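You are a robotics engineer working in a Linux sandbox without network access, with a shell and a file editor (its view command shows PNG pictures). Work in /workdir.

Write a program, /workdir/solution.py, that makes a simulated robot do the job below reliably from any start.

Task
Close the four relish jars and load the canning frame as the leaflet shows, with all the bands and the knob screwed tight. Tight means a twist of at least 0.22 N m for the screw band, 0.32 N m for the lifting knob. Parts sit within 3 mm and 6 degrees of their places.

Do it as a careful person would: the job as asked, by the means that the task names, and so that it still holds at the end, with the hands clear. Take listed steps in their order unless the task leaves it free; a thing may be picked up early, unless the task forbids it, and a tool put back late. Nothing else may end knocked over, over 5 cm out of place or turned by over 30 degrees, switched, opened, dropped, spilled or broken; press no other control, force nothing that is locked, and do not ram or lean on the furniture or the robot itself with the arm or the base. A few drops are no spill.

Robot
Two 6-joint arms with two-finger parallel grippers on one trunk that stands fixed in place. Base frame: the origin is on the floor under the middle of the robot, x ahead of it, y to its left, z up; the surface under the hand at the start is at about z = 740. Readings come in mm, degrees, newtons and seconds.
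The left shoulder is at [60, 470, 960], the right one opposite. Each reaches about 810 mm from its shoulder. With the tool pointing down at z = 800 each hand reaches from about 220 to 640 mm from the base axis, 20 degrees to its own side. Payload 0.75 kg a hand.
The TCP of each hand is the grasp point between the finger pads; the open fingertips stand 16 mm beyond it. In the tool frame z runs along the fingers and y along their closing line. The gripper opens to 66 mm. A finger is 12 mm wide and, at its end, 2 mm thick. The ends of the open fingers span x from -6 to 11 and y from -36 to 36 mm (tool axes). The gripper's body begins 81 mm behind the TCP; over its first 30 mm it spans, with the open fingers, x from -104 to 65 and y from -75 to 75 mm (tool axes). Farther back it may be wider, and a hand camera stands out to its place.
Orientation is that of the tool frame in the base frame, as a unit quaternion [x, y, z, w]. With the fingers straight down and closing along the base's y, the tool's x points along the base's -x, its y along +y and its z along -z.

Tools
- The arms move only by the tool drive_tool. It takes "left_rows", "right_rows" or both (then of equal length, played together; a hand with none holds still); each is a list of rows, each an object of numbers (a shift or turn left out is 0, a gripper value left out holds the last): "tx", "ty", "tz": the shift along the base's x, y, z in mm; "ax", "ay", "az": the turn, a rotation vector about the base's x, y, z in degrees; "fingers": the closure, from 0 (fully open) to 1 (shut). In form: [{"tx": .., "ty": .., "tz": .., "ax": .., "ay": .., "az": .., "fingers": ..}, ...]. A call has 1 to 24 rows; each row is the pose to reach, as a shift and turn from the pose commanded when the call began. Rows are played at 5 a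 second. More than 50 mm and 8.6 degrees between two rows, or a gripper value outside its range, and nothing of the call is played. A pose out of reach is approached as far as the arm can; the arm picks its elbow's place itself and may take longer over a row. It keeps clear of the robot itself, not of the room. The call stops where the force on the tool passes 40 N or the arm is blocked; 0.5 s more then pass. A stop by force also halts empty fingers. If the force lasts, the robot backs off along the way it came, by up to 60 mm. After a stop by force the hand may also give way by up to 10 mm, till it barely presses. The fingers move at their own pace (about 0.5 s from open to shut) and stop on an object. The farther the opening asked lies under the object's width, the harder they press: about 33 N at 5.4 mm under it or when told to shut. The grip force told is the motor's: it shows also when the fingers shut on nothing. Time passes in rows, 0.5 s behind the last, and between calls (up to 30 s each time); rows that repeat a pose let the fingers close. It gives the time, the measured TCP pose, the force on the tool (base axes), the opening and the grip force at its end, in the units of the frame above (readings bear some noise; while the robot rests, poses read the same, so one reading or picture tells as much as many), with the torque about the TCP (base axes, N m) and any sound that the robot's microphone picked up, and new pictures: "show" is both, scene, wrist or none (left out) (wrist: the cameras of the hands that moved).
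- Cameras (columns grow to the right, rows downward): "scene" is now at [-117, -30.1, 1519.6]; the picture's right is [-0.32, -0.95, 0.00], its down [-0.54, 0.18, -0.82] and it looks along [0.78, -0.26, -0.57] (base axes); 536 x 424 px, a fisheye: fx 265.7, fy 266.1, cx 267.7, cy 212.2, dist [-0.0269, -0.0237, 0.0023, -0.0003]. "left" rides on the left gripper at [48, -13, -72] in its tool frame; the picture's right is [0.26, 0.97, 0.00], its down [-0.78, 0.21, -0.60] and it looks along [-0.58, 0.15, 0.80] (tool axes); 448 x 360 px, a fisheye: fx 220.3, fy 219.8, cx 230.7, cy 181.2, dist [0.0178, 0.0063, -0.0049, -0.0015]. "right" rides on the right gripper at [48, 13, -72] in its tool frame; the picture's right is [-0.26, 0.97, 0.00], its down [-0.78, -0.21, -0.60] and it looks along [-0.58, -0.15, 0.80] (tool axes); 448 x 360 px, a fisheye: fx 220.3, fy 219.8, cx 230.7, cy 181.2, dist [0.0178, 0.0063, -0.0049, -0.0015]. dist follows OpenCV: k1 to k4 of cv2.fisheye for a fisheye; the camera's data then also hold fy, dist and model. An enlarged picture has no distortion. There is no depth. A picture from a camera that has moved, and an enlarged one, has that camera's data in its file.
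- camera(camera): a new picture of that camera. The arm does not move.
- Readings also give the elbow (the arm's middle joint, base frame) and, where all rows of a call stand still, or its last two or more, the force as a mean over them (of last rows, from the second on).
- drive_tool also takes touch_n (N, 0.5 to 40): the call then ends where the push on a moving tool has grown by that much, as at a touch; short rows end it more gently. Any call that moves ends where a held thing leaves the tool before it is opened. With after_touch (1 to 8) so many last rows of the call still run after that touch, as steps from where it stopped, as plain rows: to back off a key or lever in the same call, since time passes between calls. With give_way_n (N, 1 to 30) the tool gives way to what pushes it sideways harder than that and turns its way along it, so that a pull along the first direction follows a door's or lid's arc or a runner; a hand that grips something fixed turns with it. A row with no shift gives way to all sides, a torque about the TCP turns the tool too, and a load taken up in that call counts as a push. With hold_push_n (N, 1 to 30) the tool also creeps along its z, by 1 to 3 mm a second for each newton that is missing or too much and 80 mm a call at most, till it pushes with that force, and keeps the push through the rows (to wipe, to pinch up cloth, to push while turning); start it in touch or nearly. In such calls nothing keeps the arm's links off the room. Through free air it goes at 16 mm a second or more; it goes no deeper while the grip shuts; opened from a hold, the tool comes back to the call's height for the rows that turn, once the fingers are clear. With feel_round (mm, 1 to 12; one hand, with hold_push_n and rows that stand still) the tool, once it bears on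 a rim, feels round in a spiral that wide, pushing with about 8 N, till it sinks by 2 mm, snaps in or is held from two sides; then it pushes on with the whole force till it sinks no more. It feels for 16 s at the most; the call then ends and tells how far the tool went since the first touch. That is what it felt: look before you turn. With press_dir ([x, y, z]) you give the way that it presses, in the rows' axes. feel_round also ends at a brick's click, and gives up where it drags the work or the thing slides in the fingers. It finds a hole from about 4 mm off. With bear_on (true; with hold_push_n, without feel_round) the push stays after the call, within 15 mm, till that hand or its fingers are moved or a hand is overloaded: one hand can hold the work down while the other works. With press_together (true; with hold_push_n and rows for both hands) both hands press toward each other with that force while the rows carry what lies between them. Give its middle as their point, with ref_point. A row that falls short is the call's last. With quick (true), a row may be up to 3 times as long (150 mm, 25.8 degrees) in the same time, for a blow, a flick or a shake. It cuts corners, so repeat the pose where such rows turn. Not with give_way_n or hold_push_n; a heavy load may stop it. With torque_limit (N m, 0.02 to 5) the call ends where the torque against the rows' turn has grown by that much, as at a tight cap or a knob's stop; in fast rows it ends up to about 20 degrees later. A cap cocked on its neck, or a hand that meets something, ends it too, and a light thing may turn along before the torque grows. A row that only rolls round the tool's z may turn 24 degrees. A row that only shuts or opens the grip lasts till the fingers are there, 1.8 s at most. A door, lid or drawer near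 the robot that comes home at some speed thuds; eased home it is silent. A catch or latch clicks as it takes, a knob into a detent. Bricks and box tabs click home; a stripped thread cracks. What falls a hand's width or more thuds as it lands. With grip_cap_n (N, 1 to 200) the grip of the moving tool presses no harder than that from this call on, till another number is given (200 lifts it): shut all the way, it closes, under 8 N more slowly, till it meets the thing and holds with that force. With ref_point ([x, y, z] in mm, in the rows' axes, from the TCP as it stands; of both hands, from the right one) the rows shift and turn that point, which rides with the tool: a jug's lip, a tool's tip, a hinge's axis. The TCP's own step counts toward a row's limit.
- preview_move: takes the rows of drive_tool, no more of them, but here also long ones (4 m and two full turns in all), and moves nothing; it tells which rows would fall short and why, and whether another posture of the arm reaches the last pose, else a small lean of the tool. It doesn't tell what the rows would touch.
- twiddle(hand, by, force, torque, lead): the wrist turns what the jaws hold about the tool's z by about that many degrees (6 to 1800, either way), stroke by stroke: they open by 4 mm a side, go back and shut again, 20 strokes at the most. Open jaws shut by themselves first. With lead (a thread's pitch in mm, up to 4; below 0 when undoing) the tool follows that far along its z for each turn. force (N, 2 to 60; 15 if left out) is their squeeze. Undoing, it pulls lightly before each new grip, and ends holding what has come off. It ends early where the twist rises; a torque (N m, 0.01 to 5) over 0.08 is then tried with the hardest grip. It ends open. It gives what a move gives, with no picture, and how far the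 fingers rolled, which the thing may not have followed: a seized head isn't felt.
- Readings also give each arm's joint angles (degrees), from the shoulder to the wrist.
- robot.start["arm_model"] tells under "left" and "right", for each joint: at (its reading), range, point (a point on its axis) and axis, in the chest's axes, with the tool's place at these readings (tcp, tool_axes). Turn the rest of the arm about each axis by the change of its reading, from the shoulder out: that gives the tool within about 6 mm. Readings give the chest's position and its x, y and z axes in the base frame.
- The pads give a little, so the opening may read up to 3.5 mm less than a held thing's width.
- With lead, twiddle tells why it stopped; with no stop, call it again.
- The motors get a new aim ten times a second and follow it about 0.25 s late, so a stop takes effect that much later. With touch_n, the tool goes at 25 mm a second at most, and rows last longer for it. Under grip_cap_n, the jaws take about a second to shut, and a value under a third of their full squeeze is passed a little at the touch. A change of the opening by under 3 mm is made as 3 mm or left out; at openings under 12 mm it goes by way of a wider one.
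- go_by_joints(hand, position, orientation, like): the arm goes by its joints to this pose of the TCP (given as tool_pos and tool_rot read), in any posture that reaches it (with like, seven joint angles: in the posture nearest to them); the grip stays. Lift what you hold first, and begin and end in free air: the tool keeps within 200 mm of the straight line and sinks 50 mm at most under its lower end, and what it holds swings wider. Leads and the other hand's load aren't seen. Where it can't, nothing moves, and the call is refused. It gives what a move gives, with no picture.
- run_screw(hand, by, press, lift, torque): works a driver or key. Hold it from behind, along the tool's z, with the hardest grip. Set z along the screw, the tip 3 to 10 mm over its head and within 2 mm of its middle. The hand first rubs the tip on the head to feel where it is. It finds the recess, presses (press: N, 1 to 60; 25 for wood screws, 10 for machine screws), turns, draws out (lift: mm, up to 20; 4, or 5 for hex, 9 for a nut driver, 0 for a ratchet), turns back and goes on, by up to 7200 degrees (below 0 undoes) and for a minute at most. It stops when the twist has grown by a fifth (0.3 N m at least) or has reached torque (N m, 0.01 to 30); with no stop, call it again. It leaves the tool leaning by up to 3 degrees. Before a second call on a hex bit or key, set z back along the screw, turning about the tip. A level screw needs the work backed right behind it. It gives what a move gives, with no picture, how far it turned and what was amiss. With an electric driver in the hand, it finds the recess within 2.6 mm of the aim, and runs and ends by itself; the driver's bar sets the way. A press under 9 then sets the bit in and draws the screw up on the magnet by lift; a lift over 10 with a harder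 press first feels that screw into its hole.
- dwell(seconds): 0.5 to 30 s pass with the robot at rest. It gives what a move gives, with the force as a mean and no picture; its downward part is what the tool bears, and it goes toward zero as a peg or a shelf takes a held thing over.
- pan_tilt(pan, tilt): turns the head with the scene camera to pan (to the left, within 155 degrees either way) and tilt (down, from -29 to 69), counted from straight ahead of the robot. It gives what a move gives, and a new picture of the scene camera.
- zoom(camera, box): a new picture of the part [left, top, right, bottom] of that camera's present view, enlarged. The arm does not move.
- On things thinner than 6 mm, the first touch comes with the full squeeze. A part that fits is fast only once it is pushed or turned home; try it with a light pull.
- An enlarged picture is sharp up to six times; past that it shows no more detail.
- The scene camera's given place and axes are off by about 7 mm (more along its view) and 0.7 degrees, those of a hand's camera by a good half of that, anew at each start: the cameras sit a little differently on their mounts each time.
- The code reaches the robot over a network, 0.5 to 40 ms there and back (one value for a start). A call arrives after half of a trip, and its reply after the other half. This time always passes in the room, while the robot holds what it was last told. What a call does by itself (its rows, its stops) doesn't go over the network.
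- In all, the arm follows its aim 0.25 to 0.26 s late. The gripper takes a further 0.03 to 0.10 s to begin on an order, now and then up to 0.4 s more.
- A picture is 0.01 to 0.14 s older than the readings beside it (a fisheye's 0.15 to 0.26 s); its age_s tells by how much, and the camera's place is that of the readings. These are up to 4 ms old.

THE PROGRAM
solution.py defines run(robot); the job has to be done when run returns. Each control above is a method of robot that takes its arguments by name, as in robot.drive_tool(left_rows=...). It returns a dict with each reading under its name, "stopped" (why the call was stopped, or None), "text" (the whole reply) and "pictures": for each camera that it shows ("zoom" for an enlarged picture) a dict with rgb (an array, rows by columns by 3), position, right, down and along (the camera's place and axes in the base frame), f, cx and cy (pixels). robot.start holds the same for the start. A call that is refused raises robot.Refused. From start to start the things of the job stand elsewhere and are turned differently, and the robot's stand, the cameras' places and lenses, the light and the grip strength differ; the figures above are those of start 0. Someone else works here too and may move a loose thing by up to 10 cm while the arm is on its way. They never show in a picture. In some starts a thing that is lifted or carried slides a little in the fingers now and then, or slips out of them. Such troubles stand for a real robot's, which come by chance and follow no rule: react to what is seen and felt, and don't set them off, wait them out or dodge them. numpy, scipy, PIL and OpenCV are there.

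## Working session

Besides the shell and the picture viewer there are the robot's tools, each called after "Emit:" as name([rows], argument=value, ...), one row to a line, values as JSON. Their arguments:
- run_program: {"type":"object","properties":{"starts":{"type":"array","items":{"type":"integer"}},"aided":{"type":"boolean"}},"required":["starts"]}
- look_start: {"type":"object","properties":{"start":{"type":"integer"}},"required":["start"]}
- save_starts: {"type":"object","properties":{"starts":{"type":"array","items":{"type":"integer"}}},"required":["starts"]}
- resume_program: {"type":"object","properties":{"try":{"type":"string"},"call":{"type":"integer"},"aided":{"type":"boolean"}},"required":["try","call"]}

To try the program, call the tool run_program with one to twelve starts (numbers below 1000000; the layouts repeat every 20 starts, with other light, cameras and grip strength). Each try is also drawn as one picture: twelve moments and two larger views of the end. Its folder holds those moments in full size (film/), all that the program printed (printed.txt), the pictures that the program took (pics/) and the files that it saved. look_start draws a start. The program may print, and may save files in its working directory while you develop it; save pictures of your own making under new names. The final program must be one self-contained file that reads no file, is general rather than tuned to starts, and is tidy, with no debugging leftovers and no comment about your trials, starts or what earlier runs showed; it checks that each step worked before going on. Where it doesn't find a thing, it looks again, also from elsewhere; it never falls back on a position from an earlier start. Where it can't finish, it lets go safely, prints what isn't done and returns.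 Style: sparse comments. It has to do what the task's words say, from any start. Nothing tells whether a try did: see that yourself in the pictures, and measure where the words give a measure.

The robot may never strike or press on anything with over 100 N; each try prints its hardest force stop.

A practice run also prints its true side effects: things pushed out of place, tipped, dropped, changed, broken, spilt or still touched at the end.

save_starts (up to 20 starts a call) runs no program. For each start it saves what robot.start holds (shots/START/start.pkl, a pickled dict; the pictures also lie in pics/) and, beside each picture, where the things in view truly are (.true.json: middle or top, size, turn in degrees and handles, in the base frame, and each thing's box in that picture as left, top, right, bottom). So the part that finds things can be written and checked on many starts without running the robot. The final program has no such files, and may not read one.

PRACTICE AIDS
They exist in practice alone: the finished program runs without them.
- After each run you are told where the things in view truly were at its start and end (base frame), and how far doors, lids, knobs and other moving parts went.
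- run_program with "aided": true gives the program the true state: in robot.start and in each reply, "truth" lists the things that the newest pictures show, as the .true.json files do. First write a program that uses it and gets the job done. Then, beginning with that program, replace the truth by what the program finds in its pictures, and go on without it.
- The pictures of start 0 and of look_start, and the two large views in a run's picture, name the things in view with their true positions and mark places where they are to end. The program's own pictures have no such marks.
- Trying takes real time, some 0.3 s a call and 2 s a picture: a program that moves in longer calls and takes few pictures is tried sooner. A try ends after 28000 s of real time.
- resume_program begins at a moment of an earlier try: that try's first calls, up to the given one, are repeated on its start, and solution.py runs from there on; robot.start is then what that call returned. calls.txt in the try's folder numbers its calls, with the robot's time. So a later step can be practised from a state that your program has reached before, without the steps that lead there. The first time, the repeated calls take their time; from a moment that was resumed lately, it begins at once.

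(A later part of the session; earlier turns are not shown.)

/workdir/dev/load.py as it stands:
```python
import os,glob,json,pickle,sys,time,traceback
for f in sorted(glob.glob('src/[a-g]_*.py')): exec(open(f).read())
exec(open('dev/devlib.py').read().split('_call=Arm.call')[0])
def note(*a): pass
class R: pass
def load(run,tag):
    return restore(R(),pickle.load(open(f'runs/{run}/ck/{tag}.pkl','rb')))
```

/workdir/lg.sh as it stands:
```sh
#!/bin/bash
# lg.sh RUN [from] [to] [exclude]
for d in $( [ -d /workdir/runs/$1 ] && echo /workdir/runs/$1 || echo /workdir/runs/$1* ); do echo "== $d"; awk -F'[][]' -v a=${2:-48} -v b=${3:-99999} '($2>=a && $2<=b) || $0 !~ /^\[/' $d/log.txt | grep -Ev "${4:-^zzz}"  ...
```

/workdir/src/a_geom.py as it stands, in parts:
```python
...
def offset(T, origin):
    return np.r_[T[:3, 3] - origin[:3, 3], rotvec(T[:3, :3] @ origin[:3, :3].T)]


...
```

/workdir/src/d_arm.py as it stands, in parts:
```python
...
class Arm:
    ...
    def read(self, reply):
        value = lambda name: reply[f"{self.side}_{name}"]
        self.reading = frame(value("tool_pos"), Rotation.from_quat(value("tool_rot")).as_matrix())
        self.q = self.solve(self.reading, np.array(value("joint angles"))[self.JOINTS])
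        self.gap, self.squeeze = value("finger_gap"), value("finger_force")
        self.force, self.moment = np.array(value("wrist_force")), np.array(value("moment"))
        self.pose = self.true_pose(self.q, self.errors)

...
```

```bash
cd /workdir && X='JUDGE|^\[[0-9]+\] (jar|ring|lid|band|cross|knob|rails|base|plate) \[|CHECK|table|dragged|stock'; ./lg.sh 064_start17 60 215 "$X"; ./lg.sh 064_start3 60 192 "$X"
```

```text
== /workdir/runs/064_start17
[60] leaflet [-296. 142.]
[60] drag [613.8 -13.1 740. ] [-40. 0. 0.] right G(45,45,0,0) [array([-40., 0., 0.])]
[62] m base 0.71 [8.7 0.3 1. -0.8] err [8.9 5.6 1. ] yaw -0.2
[64] m base 0.71 [-2. -1. 1.4 0.5] err [7.4 4.3 1.4] tilt 1/0 yaw 0.3
[71] at grasp base G(45,45,0,0) [-1.3 -1.2 -1.5] [-4.1 -3. 1.6]
[78] m base 0.88 [-2.3 -0.3 2. 0.7] err [-0.4 4.8 2. ] yaw 1.0
[78] fetch plate [580.3 182.8 740. ] left True G(45,40,180,0)
[83] m plate 0.98 [0.2 -0.5 2. 0.2] err [-1.6 10.4 2. ] yaw 0.7
[85] m plate 0.86 [0.4 -0. 1.9 0. ] err [-1.2 10.3 1.9] yaw 0.7
[92] at grasp plate G(45,40,180,0) [-0.7 1. -0.5] [-4.8 3.6 1. ]
[95] grip plate 0.25 [-0.2 1. -2.8 1.5] err [-2.1 10.8 15.3] tilt 3/0 yaw 0.8 [-23.2 -0.8 42.9]
[95] TROUBLE the plate does not lie in the fingers as it should ['place_plate', 'fetch', 'take', 'check_grip']
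[98] set down plate [2.7 -1.7 17.4] [-7.3 4.9 10.6]
[98] TROUBLE something lies on the free spot ['set_down']
[101] set down plate [2.5 -1.1 17.5] [-6.1 5.5 9.9]
[101] TROUBLE something lies on the free spot ['set_down']
[103] STOP stopped in row 16 (left hand): the held thing left the tool; the commanded pose is now the md one None
[103] TEXT stopped in row 16 (left hand): the held thing left the tool; the commanded pose is now the md one
[103] TROUBLE stopped in row 16 (left hand): the held thing left the tool; the commanded pose is now the md one ['set_down', 'travel', 'follow', 'drive', 'drive']
[112] fetch plate [538.6 197.6 740. ] left True G(60,40,180,0)
[115] m plate 0.98 [-0.5 0.1 2.1 0.3] err [-1.9 9.6 2.1] yaw 0.5
[117] m plate 0.83 [0.1 0.3 1.5 -0. ] err [-1.8 9.9 1.5] yaw 0.5
[122] at grasp plate G(60,40,180,0) [-0.4 0. -0.3] [-3.6 2.1 1.6]
[125] grip plate 0.71 [0.7 0.2 2. 0.4] err [-0.9 9.6 2.1] tilt 1/1 yaw 1.3 [-20. 0.3 39.7]
[127] m base 0.94 [-0.3 0.2 0.1 0.4] err [1.4 11.8 0.1] yaw 1.5 | held 0.67 [-0.5 0.6 0.1] err [2. 9.9 1.9] tilt 1/1 yaw 1.1
[129] m base 0.99 [0.3 -0.2 1.3 -0.1] err [1.7 11.5 1.3] yaw 1.4 | held 0.68 [0.2 0.1 -0.1] err [2.5 11. 1.6] tilt 0/1 yaw 0.6
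[136] peck plate [0. 0.] [-0.2 0.1 72.9] [0. 0.6 1.2]
[141] home plate [3.6 -2.9 14. ] [-7.6 7.5 9. ]
[146] m plate 0.97 [-5.1 -1.8 4.3 6.4] err [2. 11.1 1.8] tilt 1/0 yaw 0.6
[146] sits plate [1.1 -2.2 13.6] [-0.3 -0.6]
[146] plate yaw 5.96
[146] drag [571.8 -7.5 740. ] [-10. 210. 0.] left G(-45,40,0,0) [array([-10., 210., 0.])]
[149] m base 0.80 [-1.4 1.3 3.5 0.3] err [0.4 13.5 3.5] yaw 0.9
[151] m base 0.79 [0. -0.3 3.1 0.2] err [0.5 13. 3.1] yaw 1.1
[156] at grasp base G(-45,40,0,0) [-0. 0.3 -0.6] [1.4 -0.8 0.5]
[164] m base 0.76 [-1.7 -3. 4.1 4.4] err [-3.7 12.2 4.1] yaw 1.5
[165] m plate 0.86 [-2. -0.1 4.4 -0. ] err [-1.8 10.7 1.9] yaw 0.9
[165] sits plate [-0.6 0.4 12.7] [0.1 0.2]
[165] plate yaw 5.59
[171] swivel -9.59 23.77 30.62 [-5.2 2.3 1.2]
[174] m plate 0.96 [-0.8 0.2 5.7 0.3] err [-1.5 10.8 3.2] yaw 1.2
[174] sits plate [-0.6 0.5 13. ] [0.1 0. ]
[174] plate yaw 6.7
[181] swivel -11.7 23.81 31.23 [-5.7 -0.1 2.7]
[184] m plate 0.96 [-0.3 0.6 5. -0.1] err [-1.7 10.4 2.5] yaw 1.1
[184] sits plate [0.5 0.1 12.8] [0.1 0. ]
[184] plate yaw 6.62
[191] swivel -12.62 23.79 31.47 [-5. -0.8 2. ]
[194] m plate 0.95 [-1.1 0.5 5.1 -0. ] err [-1.9 10. 2.6] yaw 1.0
[194] sits plate [-0.2 0.3 12.7] [0. -0.]
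[194] plate yaw 6.52
[201] swivel -13.52 23.79 32.41 [-4.8 -0.3 1.7]
[203] TROUBLE the plate does not sit as it should ['check_plate', 'detach']
[210] TROUBLE the plate is out of reach ['place_plate', 'fetch']
== /workdir/runs/064_start3
[61] leaflet [-310.9 127.1]
[61] drag [618.2 33.5 740. ] [-30. 30. 0.] left G(-45,40,0,0) [array([-30., 30., 0.])]
[66] m base 0.74 [6.1 -1.1 0.9 0.6] err [7.3 7. 0.9] tilt 1/0 yaw 1.5
[68] m base 0.86 [-2.3 0.5 1.1 -0.1] err [5.2 7.8 1.1] tilt 1/0 yaw 1.4
[74] at grasp base G(-45,40,0,0) [-0.4 0.5 -2. ] [-8.1 4.8 0.4]
[80] m base 0.92 [-0.4 -0.6 0.8 0. ] err [3.4 8.7 0.8] yaw 0.5
[80] fetch plate [607.7 249.6 740. ] left True G(-45,30,0,0)
[82] m plate 0.85 [-0.9 0.3 1.6 0.2] err [0.9 9.1 1.6] yaw 0.1
[84] m plate 0.76 [0.4 -0.7 1.1 -0.1] err [1.3 8.4 1.1] yaw 0.0
[89] at grasp plate G(-45,30,0,0) [-1.6 0.1 -0. ] [-4.4 0.7 1.4]
[92] grip plate 0.67 [-0.4 0.7 1.4 0.5] err [1.9 10.1 1.2] tilt 1/0 yaw 0.2 [21.3 0.3 43.8]
[94] m base 0.89 [0.1 0.2 -0.3 -0.6] err [4.3 7.9 -0.3] yaw -0.2 | held 0.65 [-0.2 -0.4 -0.4] err [1.2 9.6 0.2] yaw 0.4
[96] m base 0.95 [-0.9 1.1 1. 0.1] err [3.5 8.7 1. ] yaw -0.1 | held 0.64 [0. 0.3 0.1] err [1.6 9. -0.1] tilt 2/1 yaw 0.1
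[106] peck plate [0. 0.] [1.7 -2.4 85. ] [-0.7 -0.9 9.8]
[111] peck plate [2.6 0. ] [4.8 -1. 85.1] [3.2 -2.6 10. ]
[116] peck plate [1.3 2.3] [3.3 1.5 85.2] [2.8 -1.2 6.6]
[124] peck plate [-1.3 2.3] [-0.4 1.4 85.7] [2.5 -2.9 4.7]
[136] peck plate [-2.6 0. ] [-2.1 0. 72.6] [3.4 -0.1 0.3]
[140] home plate [0.6 -0.4 11.6] [-6. 6.9 8.3]
[145] m plate 0.86 [1. -4. 3.1 4.9] err [2.3 9.2 0.6] yaw 0.4
[145] sits plate [0.2 0.3 12.3] [-0. -0.2]
[145] plate yaw 6.48
[145] drag [586. 62.9 740. ] [-40. 250. 0.] left G(-45,35,0,0) [array([30, 0, 0]), array([-40., 250., 0.])]
[147] m base 0.79 [-0.9 0.7 3. -0.2] err [2.2 9.6 3. ] yaw -0.3
[149] m base 0.79 [0. 0.5 2.7 0.2] err [2.4 9.9 2.7] yaw -0.1
[155] at grasp base G(-45,35,0,0) [-0.9 0.8 -1.2] [-0.9 0.8 1.8]
[166] m base 0.80 [-1.8 2.4 5.1 0. ] err [0.7 10. 5.1] yaw 0.9
[167] m plate 0.82 [-2.1 1.9 4.9 -0.1] err [0.9 8.6 2.4] yaw 0.3
[167] sits plate [-0.5 0.9 11.9] [0.1 -0.1]
[167] plate yaw 7.09
[174] swivel -11.09 19.47 29.53 [6.8 -3.2 -1.3]
[177] m plate 0.28 [0.5 0.2 -4.7 -2.2] err [6.4 14.9 -101.4] tilt 8/0 yaw 0.1
[179] m base 0.23 [-2.9 0.3 -1.2 0.8] err [-1.5 9.1 -1.2] yaw 1.0
[179] TROUBLE the base is not where it was ['check_plate', 'misfit', 'look_at_frame', 'look']
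[187] m plate 0.12 [4.8 -3.1 0.6 5. ] 
[190] m base 0.23 [-1.2 -0.3 1.5 -0.6] err [1.2 8.5 1.5] yaw -0.4
[190] TROUBLE the base is not where it was ['check_plate', 'misfit', 'look_at_frame', 'look']
```

```bash
cd /workdir && for r in runs/064_*; do echo "== $r"; awk '/CHECKPOINT plate1/{exit} {print}' $r/log.txt | grep -E "fetch plate|peck|home|sits|plate yaw|swivel|TROUBLE|held" | sed -E 's/Grasp\(facing=(np.int64\()?(-?[0-9]+)\)?, lean=([0-9.]+), roll=([0-9.-]+), side=([0-9.-]+)\)/G(\2,\3,\4,\5)/; s/  +/ /g; s/\[ /[/g; s/measure/m/' | cut -c1-170 | head -24; done | grep -v "064_start17\|XXXX" | head -150
```

```text
== runs/064_start0
[79] fetch plate [569.3 232.4 740. ] left True G(-30,30,0,0)
[92] m base 0.98 [-1. -0. 0.6 -0.3] err [4.4 5.4 0.6] tilt 0/0 yaw 0.4 | held 0.68 [-0.2 0.1 0. ] err [4.2 5.9 1. ] tilt 1/0 yaw 0.3
[94] m base 0.88 [-0.7 0.5 -0.5 0.1] err [3.7 6. -0.5] tilt 0/0 yaw 0.6 | held 0.68 [0.2 -0.1 0.2] err [4.1 5.8 0.9] tilt 0/0 yaw 0.2
[104] peck plate [0. 0.] [-0.3 0.3 72.5] [0.6 -1.2 -0.4]
[109] home plate [0.4 -0.4 6.9] [-4.3 4.1 7.8]
[115] sits plate [-0.2 0.1 2. ] [0.3 0.1]
[115] plate yaw 0.8
== runs/064_start1
[77] fetch plate [613.9 145.8 740. ] left True G(-15,45,180,0)
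[95] m base 0.98 [-0.2 -0.3 0.2 0.8] err [9.9 4.5 0.2] tilt 0/0 yaw 1.0 | held 0.68 [0.2 0. 0.1] err [8.7 3.6 0. ] tilt 1/1 yaw 0.2
[97] m base 0.95 [-0.7 0.4 0. -0.1] err [9.2 4.9 0. ] tilt 0/0 yaw 1.0 | held 0.68 [-0.2 -0.2 0.1] err [8.6 4.4 0.7] tilt 0/0 yaw 0.1
[104] peck plate [0. 0.] [0.4 0.2 73.6] [1.7 -1.8 0. ]
[113] home plate [0.7 -0.9 0.6] [-4. 5.6 5.7]
[121] sits plate [-0.6 0.5 0.1] [-0.2 0.1]
[121] plate yaw 0.56
== runs/064_start12
[77] fetch plate [505.4 188.8 740. ] left True G(-45,15,0,0)
[95] m base 0.83 [-1.5 0.1 0.3 0.2] err [2.6 2.8 0.3] tilt 0/0 yaw 0.1 | held 0.69 [0. -0.2 0.2] err [3. 2.6 2. ] tilt 1/1 yaw -0.1
[97] m base 0.79 [0.3 0.3 0.1 0.2] err [3. 3.2 0.1] tilt 0/0 yaw 0.4 | held 0.67 [0.4 0.2 0.1] err [3. 2.8 2.6] tilt 0/0 yaw -0.1
[105] peck plate [0. 0.] [-0. -0.3 74.1] [0.5 -1.7 -0.6]
[112] home plate [1. -1.8 1.8] [-2.8 2.8 11. ]
[116] sits plate [0.7 -0.5 0.3] [-0. 0.1]
[116] plate yaw 0.04
== runs/064_start13
[80] fetch plate [559.7 238.9 740. ] left True G(-30,15,0,0)
[97] m base 0.88 [-1.1 0.2 -0. 0. ] err [7.5 5.1 -0. ] tilt 0/0 yaw 0.4 | held 0.74 [-0.2 -0.5 0.1] err [4.8 5.7 0.1] tilt 0/0 yaw 0.6
[99] m base 0.76 [-0.4 1.2 0.7 -0.2] err [7.1 6.2 0.7] tilt 0/0 yaw 0.2 | held 0.74 [0.2 0.1 0.3] err [4.6 5. 0.5] tilt 0/0 yaw 0.3
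[103] peck plate [0. 0.] [1.8 -1.6 86. ] [2. -1.5 7.6]
[108] peck plate [2.6 0. ] [3.9 -1.6 86.1] [2.7 -3. 5.9]
[115] peck plate [1.3 2.3] [2.8 0.4 85.9] [3.2 -4. 10.4]
[119] peck plate [-1.3 2.3] [0.5 0.9 86. ] [2.9 -3.5 10. ]
[129] peck plate [-2.6 0. ] [-2.7 0.2 72.1] [2. -1.5 -0.7]
[135] home plate [0.6 -0. 0.2] [-0.9 1.8 9.1]
[141] sits plate [-1.8 0.9 1.2] [0.1 0.1]
[141] plate yaw 0.66
== runs/064_start16
[82] fetch plate [561.8 187.8 740. ] left True G(-45,20,0,0)
[97] m base 0.93 [0. -0.6 0.2 -0. ] err [1.1 4.4 0.2] tilt 0/0 yaw -0.5 | held 0.74 [-0.2 -0.2 0.4] err [-0.6 4.2 0.7] tilt 0/0 yaw 0.4
[99] m base 0.95 [-0. 0.7 0.3 0. ] err [1.1 5.2 0.3] tilt 0/0 yaw -0.5 | held 0.70 [0.4 -0.2 0.2] err [0.3 4.7 0.8] tilt 0/0 yaw -0.3
[112] peck plate [0. 0.] [0.3 -1.3 73.3] [1.4 -1.6 5.2]
[119] home plate [1.2 -1. 0.9] [-4. 4.3 9.7]
[125] sits plate [0.8 0.2 0.3] [0.1 -0.1]
[125] plate yaw -0.12
[78] fetch plate [580.3 182.8 740. ] left True G(45,40,180,0)
[95] TROUBLE the plate does not lie in the fingers as it should ['place_plate', 'fetch', 'take', 'check_grip']
[98] TROUBLE something lies on the free spot ['set_down']
[101] TROUBLE something lies on the free spot ['set_down']
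[103] STOP stopped in row 16 (left hand): the held thing left the tool; the commanded pose is now the md one None
[103] TEXT stopped in row 16 (left hand): the held thing left the tool; the commanded pose is now the md one
[103] TROUBLE stopped in row 16 (left hand): the held thing left the tool; the commanded pose is now the md one ['set_down', 'travel', 'follow', 'drive', 'drive']
[112] fetch plate [538.6 197.6 740. ] left True G(60,40,180,0)
[127] m base 0.94 [-0.3 0.2 0.1 0.4] err [1.4 11.8 0.1] tilt 0/0 yaw 1.5 | held 0.67 [-0.5 0.6 0.1] err [2. 9.9 1.9] tilt 1/1 yaw 1.1
[129] m base 0.99 [0.3 -0.2 1.3 -0.1] err [1.7 11.5 1.3] tilt 0/0 yaw 1.4 | held 0.68 [0.2 0.1 -0.1] err [2.5 11. 1.6] tilt 0/1 yaw 0.6
[136] peck plate [0. 0.] [-0.2 0.1 72.9] [0. 0.6 1.2]
[141] home plate [3.6 -2.9 14. ] [-7.6 7.5 9. ]
[146] sits plate [1.1 -2.2 13.6] [-0.3 -0.6]
[146] plate yaw 5.96
[165] sits plate [-0.6 0.4 12.7] [0.1 0.2]
[165] plate yaw 5.59
[171] swivel -9.59 23.77 30.62 [-5.2 2.3 1.2]
[174] sits plate [-0.6 0.5 13. ] [0.1 0. ]
[174] plate yaw 6.7
[181] swivel -11.7 23.81 31.23 [-5.7 -0.1 2.7]
[184] sits plate [0.5 0.1 12.8] [0.1 0. ]
[184] plate yaw 6.62
[191] swivel -12.62 23.79 31.47 [-5. -0.8 2. ]
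[194] sits plate [-0.2 0.3 12.7] [0. -0.]
== runs/064_start2
[60] fetch plate [578.2 182.5 740. ] left True G(45,35,180,0)
[79] m base 0.92 [-0.4 1.4 0.7 -0.3] err [0.4 6. 0.7] tilt 0/0 yaw -0.1 | held 0.66 [-0.9 0.8 0.6] err [0.3 5.9 0.3] tilt 1/1 yaw -0.1
[81] m base 0.96 [0.1 0.2 0.8 0.1] err [0.5 6.2 0.8] tilt 0/0 yaw -0.0 | held 0.67 [0.3 0.2 -0.2] err [0.5 5.8 0.8] tilt 0/1 yaw 0.2
[88] peck plate [0. 0.] [0.1 -0. 70.8] [0. -1.1 -0.6]
[97] home plate [1.2 -1.1 0.2] [-2. 2.3 4.9]
[105] sits plate [-0.4 -2.7 1.8] [0.2 -0.3]
[105] plate yaw -0.24
== runs/064_start3
[80] fetch plate [607.7 249.6 740. ] left True G(-45,30,0,0)
[94] m base 0.89 [0.1 0.2 -0.3 -0.6] err [4.3 7.9 -0.3] tilt 0/0 yaw -0.2 | held 0.65 [-0.2 -0.4 -0.4] err [1.2 9.6 0.2] tilt 0/0 yaw 0.4
[96] m base 0.95 [-0.9 1.1 1. 0.1] err [3.5 8.7 1. ] tilt 0/0 yaw -0.1 | held 0.64 [0. 0.3 0.1] err [1.6 9. -0.1] tilt 2/1 yaw 0.1
[106] peck plate [0. 0.] [1.7 -2.4 85. ] [-0.7 -0.9 9.8]
[111] peck plate [2.6 0. ] [4.8 -1. 85.1] [3.2 -2.6 10. ]
[116] peck plate [1.3 2.3] [3.3 1.5 85.2] [2.8 -1.2 6.6]
[124] peck plate [-1.3 2.3] [-0.4 1.4 85.7] [2.5 -2.9 4.7]
[136] peck plate [-2.6 0. ] [-2.1 0. 72.6] [3.4 -0.1 0.3]
[140] home plate [0.6 -0.4 11.6] [-6. 6.9 8.3]
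[145] sits plate [0.2 0.3 12.3] [-0. -0.2]
[145] plate yaw 6.48
[167] sits plate [-0.5 0.9 11.9] [0.1 -0.1]
[167] plate yaw 7.09
[174] swivel -11.09 19.47 29.53 [6.8 -3.2 -1.3]
[179] TROUBLE the base is not where it was ['check_plate', 'misfit', 'look_at_frame', 'look']
[190] TROUBLE the base is not where it was ['check_plate', 'misfit', 'look_at_frame', 'look']
[201] TROUBLE the base is not where it was ['check_plate', 'misfit', 'look_at_frame', 'look']
[212] TROUBLE the base is not where it was ['check_plate', 'misfit', 'look_at_frame', 'look']
[223] TROUBLE the base is not where it was ['check_plate', 'misfit', 'look_at_frame', 'look']
[234] TROUBLE the base is not where it was ['check_plate', 'misfit', 'look_at_frame', 'look']
== runs/064_start4
[60] fetch plate [582.3 264.8 740. ] left True G(60,35,180,0)
[76] STOP stopped in row 6 (left hand): the held thing left the tool; the commanded pose is now the md one None
[76] TEXT stopped in row 6 (left hand): the held thing left the tool; the commanded pose is now the md one
[76] TROUBLE stopped in row 6 (left hand): the held thing left the tool; the commanded pose is now the md one ['place_plate', 'bring', 'sight_from', 'travel', 'follow', '
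[84] fetch plate [573.6 265.3 740. ] left True G(-45,30,0,0)
[99] m base 0.86 [-1.2 0.1 -0.1 0. ] err [5. 4. -0.1] tilt 0/0 yaw 0.2 | held 0.66 [0.1 0.2 -0.4] err [4.9 4.1 1.3] tilt 1/1 yaw 0.1
[101] m base 0.90 [-0.1 -0.1 0.4 -0.1] err [5. 3.8 0.4] tilt 0/0 yaw 0.1 | held 0.65 [-0.2 -0. 0.3] err [5.5 3.4 1.9] tilt 0/0 yaw -0.2
[109] peck plate [0. 0.] [-0.6 0.5 71.6] [-2.2 2.1 -1.8]
[116] home plate [1. -0.6 1.7] [-4.3 2.4 6.6]
[122] sits plate [-0.7 -0.2 0.5] [-0.1 0.1]
[122] plate yaw 0.39
== runs/064_start6
[85] fetch plate [551.1 228.6 740. ] left True G(-30,20,0,0)
[102] m base 0.89 [-1.1 0.7 1.1 -0.2] err [7.9 2.9 1.1] tilt 0/0 yaw -0.4 | held 0.73 [0.4 0.3 -0.2] err [7.6 3.1 0.5] tilt 0/0 yaw -0.4
[104] m base 0.95 [-0. -0.1 0.8 0. ] err [7.9 2.8 0.8] tilt 0/0 yaw -0.4 | held 0.76 [-0.4 -0.4 0. ] err [7.3 3. 0.3] tilt 1/1 yaw -0.2
[109] peck plate [0. 0.] [2.4 -2.5 86.3] [-0.1 -0.7 7.3]
[116] peck plate [2.6 0. ] [5.9 -1.2 85.5] [3.8 -4.6 8.2]
[121] peck plate [1.3 2.3] [1.7 2.2 85.9] [2.2 -2.2 6.4]
[127] peck plate [-1.3 2.3] [0.4 1. 85.8] [2.2 -1.1 9.4]
[135] peck plate [-2.6 0. ] [-0.3 -2.5 85.5] [5. -5.4 12.8]
[139] peck plate [-1.3 -2.3] [0.1 -4.1 85.3] [0.3 -0.3 5.3]
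[144] peck plate [1.3 -2.3] [2.7 -3.1 85.4] [2.1 -3.1 9.5]
[150] peck plate [5.2 0. ] [7.8 -1.2 85.2] [1.3 -2.8 8.1]
[156] peck plate [4.2 3.1] [6.6 1.6 85.1] [1.2 -1. 6.6]
[160] peck plate [1.6 4.9] [3.6 4. 85.5] [2. -2.9 6.7]
[167] peck plate [-1.6 4.9] [1.1 3.6 85.5] [1.5 -2.1 10.9]
[173] peck plate [-4.2 3.1] [-1.7 0.9 85.5] [3.7 -2. 10.4]
[181] peck plate [-5.2 0. ] [-2.9 -0.3 85.4] [2.8 -1.1 7.3]
[190] peck plate [-4.2 -3.1] [-2.4 -5. 85.5] [1.1 -1.3 6.1]
[196] peck plate [-1.6 -4.9] [0. -6.1 85.5] [1.3 -2.6 8.8]
[202] peck plate [1.6 -4.9] [3.5 -6.5 85.7] [0.5 -1.5 13.8]
[209] peck plate [4.2 -3.1] [5.4 -5.6 85.8] [-2.6 1.7 6.7]
[210] TROUBLE the plate does not go in ['place_plate', 'insert']
[225] fetch plate [534.8 205.9 740. ] left True G(-45,20,0,0)
[243] m base 0.88 [-0.5 0.4 0.5 -0.2] err [7.6 2.5 0.5] tilt 0/0 yaw -0.5 | held 0.72 [-0.1 -0.2 -0.5] err [7.4 2.8 0.3] tilt 1/0 yaw -0.5
[245] m base 0.91 [-0.1 -0. 1.2 0.2] err [7.7 2.7 1.2] tilt 0/0 yaw -0.2 | held 0.73 [0.1 0.1 0.5] err [7.4 2.7 0.1] tilt 1/1 yaw -0.5
== runs/064_start8
[77] fetch plate [576.5 160.3 740. ] left True G(30,45,180,0)
[97] m base 0.91 [0.2 0.1 0.9 -0.2] err [1. 7.4 0.9] tilt 0/0 yaw 0.6 | held 0.64 [0. 0.9 -0.1] err [1.8 7.3 1.5] tilt 0/0 yaw -0.3
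[99] m base 0.91 [-0.1 -0.7 1.1 -0.2] err [0.9 6.7 1.1] tilt 0/0 yaw 0.4 | held 0.71 [-0.3 -0.3 -0.4] err [1.4 6.4 1. ] tilt 0/1 yaw 0.7
[105] peck plate [0. 0.] [-0.5 0.2 72.9] [-0.9 0.3 0.4]
[112] home plate [0.4 -1.1 1.2] [-6.6 4.7 4.6]
[117] sits plate [-0.5 0.2 2.1] [0.1 0.1]
[117] plate yaw 0.14
== runs/064_start9
[61] fetch plate [608.8 174.6 740. ] left True G(30,45,180,0)
[79] m base 0.88 [-2.4 1.2 0.4 -0.9] err [-1.5 -0.1 0.4] tilt 0/0 yaw -0.6 | held 0.63 [0.2 -3.3 -3.5] err [0.5 0.6 2.8] tilt 1/2 yaw -0.4
[81] m base 0.90 [0.2 0.2 0.8 0.2] err [-1.1 0.1 0.8] tilt 0/0 yaw -0.4 | held 0.71 [0.3 -0.7 -1.4] err [1.1 -0.8 1.9] tilt 1/1 yaw -0.0
[87] peck plate [0. 0.] [0.4 0.5 73.5] [-3.5 1.8 0.4]
[95] home plate [1.6 -1.4 1.5] [-6.7 4.7 4.9]
[101] sits plate [-0.6 0.4 3.3] [-0.1 0. ]
[101] plate yaw 3.66
```

```bash
cd /workdir && cat tr.py; cat > tmp/t.py <<'E'
exec(open('dev/load.py').read())
def trace(run):
    out=[]
    with open(f'runs/{run}/trace.pkl','rb') as f:
        while True:
            try: out.append(pickle.load(f))
            except EOFError: return out
for run,a,b in ('064_start17',128,146),('064_start3',95,141),('064_start6',103,128):
    T=[d for d in trace(run) if a<=d['n']<=b]; R0=T[0]['pose']; print(run)
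    for d in T: print(d['n'],d['stack'][-4:-2],d['at'],offset(d['pose'],R0)[3:],'F',d['force'],'M',np.round(d['moment']*100),d['gap'])
E
python tmp/t.py | sed 's/  */ /g'
```

```text
import sys,glob,pickle,numpy as np
np.set_printoptions(precision=1,suppress=True,linewidth=220,sign=' ',floatmode='fixed')
def load(run):
    run=sorted(glob.glob('/workdir/runs/*'))[-1] if run=='-' else sorted(glob.glob(f'/workdir/runs/{run}*'))[0]
    f=open(run+'/trace.pkl','rb'); T=[]
    try:
        while True: T.append(pickle.load(f))
    except EOFError: return T
if __name__=='__main__':
    a,b=int(sys.argv[2]),int(sys.argv[3])
    for d in load(sys.argv[1]):
        if a<=d['n']<=b:
            st=[s for s in d['stack'] if s not in('drive','call','nudge','follow','<lambda>')]
            print(d['n'],st[-1][:7].ljust(7),d['at'],'F',d['force'],'lag',(d['qc']-d['q']+d['sag']),f"Mz {d['moment'][2]:.2f} gap {d['gap']:.0f}")
064_start17
128 ['bring', 'follow'] [569.4 -6.2 872.8] [0. 0. 0.] F [ 0. -1.7 -0.4] M [10. 10. 2.] 19.4
130 ['move', 'follow'] [570.1 -6.5 867.5] [0.3 0.4 0.1] F [-6.1 6. -2.5] M [-6. -5. -2.] 19.4
131 ['settle', 'nudge'] [570.3 -7.8 868.1] [ 0.1 0.2 -0.2] F [ 0.5 -1.1 -2.1] M [11. 7. 0.] 19.4
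132 ['lower', 'nudge'] [571.8 -7.2 862.9] [ 0. -0.1 -0.5] F [-0.5 -1.8 -0.4] M [11. 7. 6.] 19.4
133 ['lower', 'nudge'] [570.7 -7. 857.3] [-0.1 0. 0. ] F [ 0.6 -1.4 -0.6] M [5. 8. 5.] 19.4
134 ['lower', 'nudge'] [570.5 -7.2 852.7] [ 0. 0.2 -0.2] F [-4. 1.8 0.8] M [4. 8. 2.] 19.4
135 ['lower', 'nudge'] [570.9 -8. 850.8] [-0.1 -0. -0.2] F [ 1.3 -0.3 0. ] M [13. 10. 1.] 19.4
136 ['lower', 'nudge'] [570.6 -7.4 847.9] [-0.1 -0. -0.2] F [0. 0.6 1.2] M [6. 9. 3.] 19.4
137 ['lower', 'nudge'] [571.3 -7.1 819. ] [-0.1 -0.1 -0. ] F [ 1.6 -1.6 -0.3] M [ 7. 12. 2.] 19.4
138 ['lower', 'nudge'] [569.9 -6.6 798.2] [ 0.3 0.1 -0.2] F [-0.4 0.7 -0.6] M [5. 5. 3.] 19.4
139 ['lower', 'nudge'] [570.3 -6.8 789.3] [ 0.4 0.1 -0.3] F [-5.3 4.7 2.7] M [10. 13. -1.] 19.4
140 ['lower', 'nudge'] [573.1 -9.3 788.9] [-0.4 -0.9 -0.4] F [-5. 4.9 4.3] M [35. 3. 4.] 19.4
141 ['lower', 'nudge'] [574.3 -10.4 789. ] [-0.5 -1.2 -0.5] F [-7.6 7.5 9. ] M [-28. -17. -25.] 19.4
142 ['bear', 'load'] [574.5 -10.5 789.1] [-0.4 -1.4 -0.4] F [-4.7 4.4 3.7] M [ 6. -7. 11.] 19.4
143 ['bear', 'load'] [574.4 -10.5 789.2] [-0.4 -1.3 -0.4] F [-2.1 3.1 1.6] M [-21. -22. -1.] 19.4
144 ['set_fingers', 'nudge'] [574.1 -10.5 789.7] [-0.4 -1. -0.2] F [ 1.1 -2.1 -1.2] M [9. 3. 5.] 40.3
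145 ['move', 'follow'] [574.7 -11.2 879.7] [-0.4 -0.9 -0.2] F [ 0.7 -1.7 -2.3] M [-6. -5. -3.] 40.3
064_start3
95 ['bring', 'follow'] [587.6 64.8 856.7] [0. 0. 0.] F [ 3.7 -3.6 -1.4] M [ 4. 11. -1.] 19.0
97 ['move', 'follow'] [586.8 64.8 859.3] [-0.5 -0.8 -0.4] F [ 7.2 -5.6 -2.3] M [9. 6. 2.] 19.0
98 ['settle', 'nudge'] [587.9 65.6 862.1] [-0.6 -0.8 -0.3] F [ 0.1 0.4 -3.9] M [ -2. -12. -1.] 19.0
99 ['settle', 'nudge'] [589.8 64.3 863.9] [-1.2 -1.3 -0.4] F [ 3. -1.7 -2.9] M [ 8. 12. -1.] 19.0
100 ['settle', 'nudge'] [589.2 63.1 864. ] [-1.2 -1.3 -0.4] F [ 3.7 -2.4 -3.2] M [-2. -3. 0.] 19.0
101 ['settle', 'nudge'] [586.9 64.8 863.3] [-0.6 -0.8 -0.4] F [-1.2 2.1 -3.6] M [-9. -7. 1.] 19.0
102 ['settle', 'nudge'] [589.8 63.1 866.2] [-1.2 -1.5 -0.4] F [ 4.1 -1.7 -1.7] M [ 7. 11. 2.] 19.0
103 ['lower', 'nudge'] [589.4 64.2 862.8] [-1. -1.5 -0.4] F [ 2.6 -4.1 -1.1] M [ 9. 13. 2.] 19.0
104 ['lower', 'nudge'] [589.3 62. 861.4] [-1.2 -1.8 -0.4] F [-1.8 2.3 -1.1] M [ 1. -6. 1.] 19.0
105 ['lower', 'nudge'] [589.8 61.5 860.5] [-1.3 -2. -0.3] F [0.1 0.3 3. ] M [-7. -8. -3.] 19.0
106 ['lower', 'nudge'] [590.3 61.6 860. ] [-1.5 -2.2 -0.2] F [-0.7 -0.9 9.8] M [ -2. -11. -1.] 19.0
107 ['move', 'follow'] [591.8 60.9 871.8] [-1.5 -2.2 -0.3] F [ 1.1 -1.4 -3.1] M [-1. -9. 0.] 19.0
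108 ['settle', 'nudge'] [591.4 63.1 867.2] [-1.1 -2.2 0.1] F [ 1.4 -2.1 -0.4] M [ 4. 8. -1.] 19.0
109 ['lower', 'nudge'] [591.1 64.4 863.4] [-1.1 -1.7 0.1] F [ 1.6 -1.2 0.4] M [ 7. 10. 0.] 19.0
110 ['lower', 'nudge'] [591.8 64.2 860.3] [-1.4 -1.9 0. ] F [-0.1 1.1 1.1] M [ 7. 9. -3.] 19.0
111 ['lower', 'nudge'] [593.4 63. 860.1] [-1.8 -2.5 0.2] F [ 3.2 -2.6 10. ] M [ 7. 19. 0.] 19.0
112 ['move', 'follow'] [592.7 63. 867.2] [-1.5 -2.1 0.1] F [-0.9 0.8 -4. ] M [ -6. -10. 1.] 19.0
113 ['settle', 'nudge'] [589.1 65.8 865.1] [-0.8 -0.9 0. ] F [ 1.4 -0.5 -2.4] M [-9. -7. 2.] 19.0
114 ['lower', 'nudge'] [590.4 66.3 860.6] [-0.9 -1.3 0.4] F [ 3.2 -3.5 1.4] M [ 9. 11. 0.] 19.0
115 ['lower', 'nudge'] [591.5 65.8 860.4] [-1.1 -1.9 0.5] F [ 3.3 -2.2 3.6] M [5. 8. 1.] 19.0
116 ['lower', 'nudge'] [591.9 65.4 860.2] [-1.3 -2. 0.6] F [ 2.8 -1.2 6.6] M [-2. 6. -1.] 19.0
117 ['move', 'follow'] [591.2 65.4 868.3] [-0.9 -1.5 0.6] F [ 2.4 -0.1 -4.7] M [ 7. -1. 1.] 19.0
118 ['settle', 'nudge'] [588.3 66.4 865.1] [-0.4 -0.9 0.5] F [ 6.1 -4.2 -2.8] M [ 0. 0. -3.] 19.0
119 ['settle', 'nudge'] [586.4 67.5 861.3] [-0.1 -0.5 0.5] F [ 4.5 -2.8 -2.5] M [-1. -5. 2.] 19.0
120 ['settle', 'nudge'] [586. 65.7 862.1] [-0.1 -0.7 0.3] F [-1.1 1.3 -2.4] M [-2. 0. 0.] 19.0
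121 ['settle', 'nudge'] [588.4 65. 867.5] [-0.5 -1.2 0.2] F [-2.8 3.2 -3.4] M [ -3. -12. -1.] 19.0
122 ['settle', 'nudge'] [587.7 65.6 866.9] [-0.2 -0.9 0.3] F [ 0.3 -1.5 -2.3] M [-11. -3. 2.] 19.0
123 ['lower', 'nudge'] [588.1 65.2 860.7] [-0.7 -1.1 0.5] F [-0.9 -0.1 3.4] M [-16. -9. 1.] 19.0
124 ['lower', 'nudge'] [588.1 65.3 860.7] [-0.7 -1.1 0.6] F [ 2.5 -2.9 4.7] M [ 3. 15. 2.] 19.0
125 ['move', 'follow'] [587.7 65.4 869.6] [-0.4 -0.8 0.6] F [-0.4 0.6 -4.8] M [ -1. -11. 4.] 19.0
126 ['settle', 'nudge'] [587.3 64.8 868. ] [-0.3 -1. 0.8] F [ 2.2 -1.6 -0.7] M [ 6. 17. -1.] 19.0
127 ['settle', 'nudge'] [585. 64.3 868.7] [-0.1 -0.5 0.4] F [-4.5 3.6 -2.9] M [-5. -9. -2.] 19.0
128 ['settle', 'nudge'] [586.4 63.1 869.9] [-0.5 -0.9 0.3] F [ 2.5 -0.7 -1.8] M [ 9. 11. 1.] 19.0
129 ['settle', 'nudge'] [586.3 63.2 866.7] [-0.5 -1. 0.4] F [ 1. -2.6 0.1] M [10. 9. 2.] 19.0
130 ['lower', 'nudge'] [586.2 63.8 860.8] [-0.6 -1. 0.4] F [ 2.7 -1.6 1.1] M [11. 10. -1.] 19.0
131 ['lower', 'nudge'] [587.6 64.3 858.2] [-0.7 -1.4 0.5] F [-2.9 2.6 0.5] M [-11. -13. 1.] 19.0
132 ['lower', 'nudge'] [587.5 64.4 857. ] [-0.7 -1.3 0.7] F [ 4.6 -2.3 0.4] M [1. 0. 3.] 19.0
133 ['lower', 'nudge'] [586.2 65.1 851.9] [-0.3 -1. 0.8] F [-3.5 2.8 -0.5] M [-10. -14. -3.] 19.0
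134 ['lower', 'nudge'] [586.2 64.8 851.9] [-0.2 -1. 0.7] F [0.4 2.8 1.8] M [14. 2. 1.] 19.0
135 ['lower', 'nudge'] [586.3 63.6 851.7] [-0.6 -1. 0.6] F [0.5 2.5 4.4] M [10. 7. -1.] 19.0
136 ['lower', 'nudge'] [586.4 63.9 847.6] [-0.6 -0.9 0.6] F [ 3.4 -0.1 0.3] M [10. 3. 5.] 19.0
137 ['lower', 'nudge'] [585.5 64.8 816.8] [-0.5 -1.1 0.7] F [ 4.5 -1.7 0.2] M [8. 2. 2.] 19.0
138 ['lower', 'nudge'] [585.1 65. 796.3] [-0.2 -0.9 0.9] F [ 3. -0.1 0.6] M [11. 4. 0.] 19.0
139 ['lower', 'nudge'] [585.8 64.3 787. ] [-0.7 -1.3 1.1] F [-0.1 1.3 3.3] M [-10. 15. -7.] 19.0
140 ['lower', 'nudge'] [586.5 63.5 786.6] [-0.9 -1.5 1.2] F [-6. 6.9 8.3] M [ 5. 29. -3.] 19.0
141 ['bear', 'load'] [586.9 63.1 786.6] [-1. -1.7 1.2] F [-2.4 2.3 4.1] M [-27. 4. 3.] 19.0
064_start6
103 ['bring', 'follow'] [499.6 30.4 862.2] [0. 0. 0.] F [ 3. -3.3 -0.9] M [ 5. 10. -4.] 19.4
105 ['move', 'follow'] [497.7 31.8 861.1] [ 0.2 -0.2 -0.3] F [-1.1 1.5 -4.1] M [-7. -3. -1.] 19.4
106 ['settle', 'nudge'] [502.2 28.9 865.3] [-0.7 -0.9 -0.3] F [-2.9 3.3 -3.6] M [7. 8. 3.] 19.4
107 ['lower', 'nudge'] [503.6 27.2 864. ] [-1.3 -1.4 -0.4] F [-0.1 0.1 0.1] M [ 7. 11. 2.] 19.4
108 ['lower', 'nudge'] [504.2 26.2 861.3] [-1.5 -1.7 -0.4] F [-3.1 3.8 0.6] M [-7. -6. -1.] 19.4
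109 ['lower', 'nudge'] [504.3 26.3 861.3] [-1.5 -1.7 -0.1] F [-0.1 -0.7 7.3] M [-2. 2. 3.] 19.4
110 ['move', 'follow'] [501. 28.9 863.2] [-0.7 -0.7 -0.1] F [-0.7 0.9 -5. ] M [ -8. -13. -3.] 19.4
111 ['settle', 'nudge'] [504.4 27.5 864.5] [-1.5 -1.2 -0.2] F [ 3.7 -4.4 -2.4] M [13. 8. 2.] 19.4
112 ['settle', 'nudge'] [503.7 28.8 865.4] [-1.3 -1. 0. ] F [-2.5 2.7 -4.6] M [-9. -7. -4.] 19.4
113 ['lower', 'nudge'] [506.1 28.3 863. ] [-1.6 -1.7 0.1] F [ 2.7 -2.9 -1. ] M [ 9. 14. 0.] 19.4
114 ['lower', 'nudge'] [506.6 28.2 861.1] [-1.7 -1.8 0.1] F [-2.1 2.4 3.3] M [ 9. 7. -2.] 19.4
115 ['lower', 'nudge'] [507.4 27.7 860.8] [-1.9 -2.2 0.2] F [-0.5 2. 3.9] M [-15. -8. 1.] 19.4
116 ['lower', 'nudge'] [507.8 27.6 860.5] [-2. -2.3 0.4] F [ 3.8 -4.6 8.2] M [-4. 4. 3.] 19.2
117 ['move', 'follow'] [506.2 27.2 869.3] [-1.6 -1.7 0.3] F [ 3.7 -5.2 -2.9] M [ 9. 11. 1.] 19.2
118 ['settle', 'nudge'] [505.1 30.1 868.8] [-0.9 -1.3 0.6] F [-0.2 0.7 -2.6] M [ -6. -13. 1.] 19.2
119 ['settle', 'nudge'] [503.7 31.5 868.2] [-0.5 -0.9 0.7] F [ 1.2 -0.3 -2.2] M [-8. -6. -1.] 19.2
120 ['lower', 'nudge'] [503.4 31.2 861. ] [-0.9 -1.3 0.6] F [ 0.8 -1.6 4. ] M [-5. -3. 0.] 19.2
121 ['lower', 'nudge'] [503.6 31. 860.9] [-1. -1.3 0.5] F [ 2.2 -2.2 6.4] M [ 9. 14. 0.] 19.2
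122 ['move', 'follow'] [500.3 33. 863. ] [-0.1 -0.4 0.2] F [-0.3 1.5 -4.3] M [-10. -8. -1.] 19.2
123 ['settle', 'nudge'] [500.7 30.2 864.2] [-0.7 -0.9 0.4] F [ 1.2 -2.6 -2. ] M [ 6. 10. -1.] 19.2
124 ['lower', 'nudge'] [502.3 29.7 862.5] [-1. -1.2 0.3] F [ 1.8 -2.9 0. ] M [11. 10. 3.] 19.2
125 ['lower', 'nudge'] [502.1 29.8 861. ] [-1.1 -1.3 0.4] F [ 1.3 -3.4 -0.6] M [10. 13. 0.] 19.2
126 ['lower', 'nudge'] [502.2 29.8 860.7] [-1.2 -1.3 0.5] F [ 0.2 -0.7 2.8] M [-7. -1. 2.] 19.2
127 ['lower', 'nudge'] [502.3 29.8 860.8] [-0.9 -1.5 0.6] F [ 2.2 -1.1 9.4] M [2. 7. 1.] 19.2
128 ['move', 'follow'] [499.2 31.6 864.1] [-0.2 -0.8 0.3] F [-0.6 0. -5.1] M [ -8. -16. -2.] 19.2
```

```bash
cd /workdir && cat dbg.py; ls runs/064_start17/dbg | head -40; ls runs/064_start17/pics | sed -n 1,200p | tr '\n' ' ' | cut -c1-1500
```

```text
import sys,glob,cv2,numpy as np
run=sys.argv[1] if sys.argv[1]!='-' else sorted(glob.glob('/workdir/runs/*'))[-1]
if not run.startswith('/'): run=sorted(glob.glob(f'/workdir/runs/{run}*'))[0]
fs=sorted(glob.glob(run+'/dbg/*.jpg')); sel=sys.argv[2] if len(sys.argv)>2 else 'True'
fs=[f for f in fs if eval(sel,dict(n=int(f.split('/')[-1][:4]),t=f.split('/')[-1][5:-4]))]
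c=int(sys.argv[3]) if len(sys.argv)>3 else 4; S=int(sys.argv[4]) if len(sys.argv)>4 else 400
fs=fs[:24]; M=np.zeros((S*((len(fs)+c-1)//c),S*min(c,len(fs)),3),np.uint8)
for k,f in enumerate(fs):
    i=cv2.imread(f); s=S/max(i.shape[:2]); i=cv2.resize(i,None,fx=s,fy=s,interpolation=cv2.INTER_AREA if s<1 else cv2.INTER_CUBIC)[:S,:S]
    M[k//c*S:k//c*S+i.shape[0],k%c*S:k%c*S+i.shape[1]]=i
cv2.imwrite('/workdir/tmp/a.png',M)
0062_measure_base.jpg
0064_measure_base.jpg
0078_measure_base.jpg
0083_measure_plate.jpg
0085_measure_plate.jpg
0095_grip_plate.jpg
0115_measure_plate.jpg
0117_measure_plate.jpg
0125_grip_plate.jpg
0127_measure_base.jpg
0129_measure_base.jpg
0146_measure_plate.jpg
0149_measure_base.jpg
0151_measure_base.jpg
0164_measure_base.jpg
0165_measure_plate.jpg
0174_measure_plate.jpg
0184_measure_plate.jpg
0194_measure_plate.jpg
000_left.json 000_left.png 000_right.json 000_right.png 000_scene.json 000_scene.png 004_scene.json 004_scene.png 005_zoom.json 005_zoom.png 006_zoom.json 006_zoom.png 007_zoom.json 007_zoom.png 008_zoom.json 008_zoom.png 009_zoom.json 009_zoom.png 013_right.json 013_right.png 015_right.json 015_right.png 016_zoom.json 016_zoom.png 019_right.json 019_right.png 021_right.json 021_right.png 022_zoom.json 022_zoom.png 025_right.json 025_right.png 027_right.json 027_right.png 028_zoom.json 028_zoom.png 035_left.json 035_left.png 038_left.json 038_left.png 039_zoom.json 039_zoom.png 041_left.json 041_left.png 044_left.json 044_left.png 045_zoom.json 045_zoom.png 047_left.json 047_left.png 050_left.json 050_left.png 051_zoom.json 051_zoom.png 056_zoom.json 056_zoom.png 057_zoom.json 057_zoom.png 058_zoom.json 058_zoom.png 059_zoom.json 059_zoom.png 077_zoom.json 077_zoom.png 079_zoom.json 079_zoom.png 095_zoom.json 095_zoom.png 101_zoom.json 101_zoom.png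 103_zoom.json 103_zoom.png 114_zoom.json 114_zoom.png 131_zoom.json 131_zoom.png 132_zoom.json 132_zoom.png 133_zoom.json 133_zoom.png 134_zoom.json 134_zoom.png 138_zoom.json 138_zoom.png 140_zoom.json 140_zoom.png 149_zoom.json 149_zoom.png 151_zoom.json 151_zoom.png 153_zoom.json 153_zoom.png 171_zoom.json 171_zoom.png 175_zoom.json 175_zoom.png 177_zoom.json 177_zoom.png 191_zoom.json 191_zoom.png 192_zoom.json 192_zoom.png 202_zoom.json 202_zoom.png 213_zoom.json 213_zoom.png 224_zoom.json 224_zoom.png 238_zoom.json 238_zoom.p
```

```bash
cd /workdir && python dbg.py 064_start17 "n in (95,115,125,129,146,174)" 3 520
```

```text
(no output)
```

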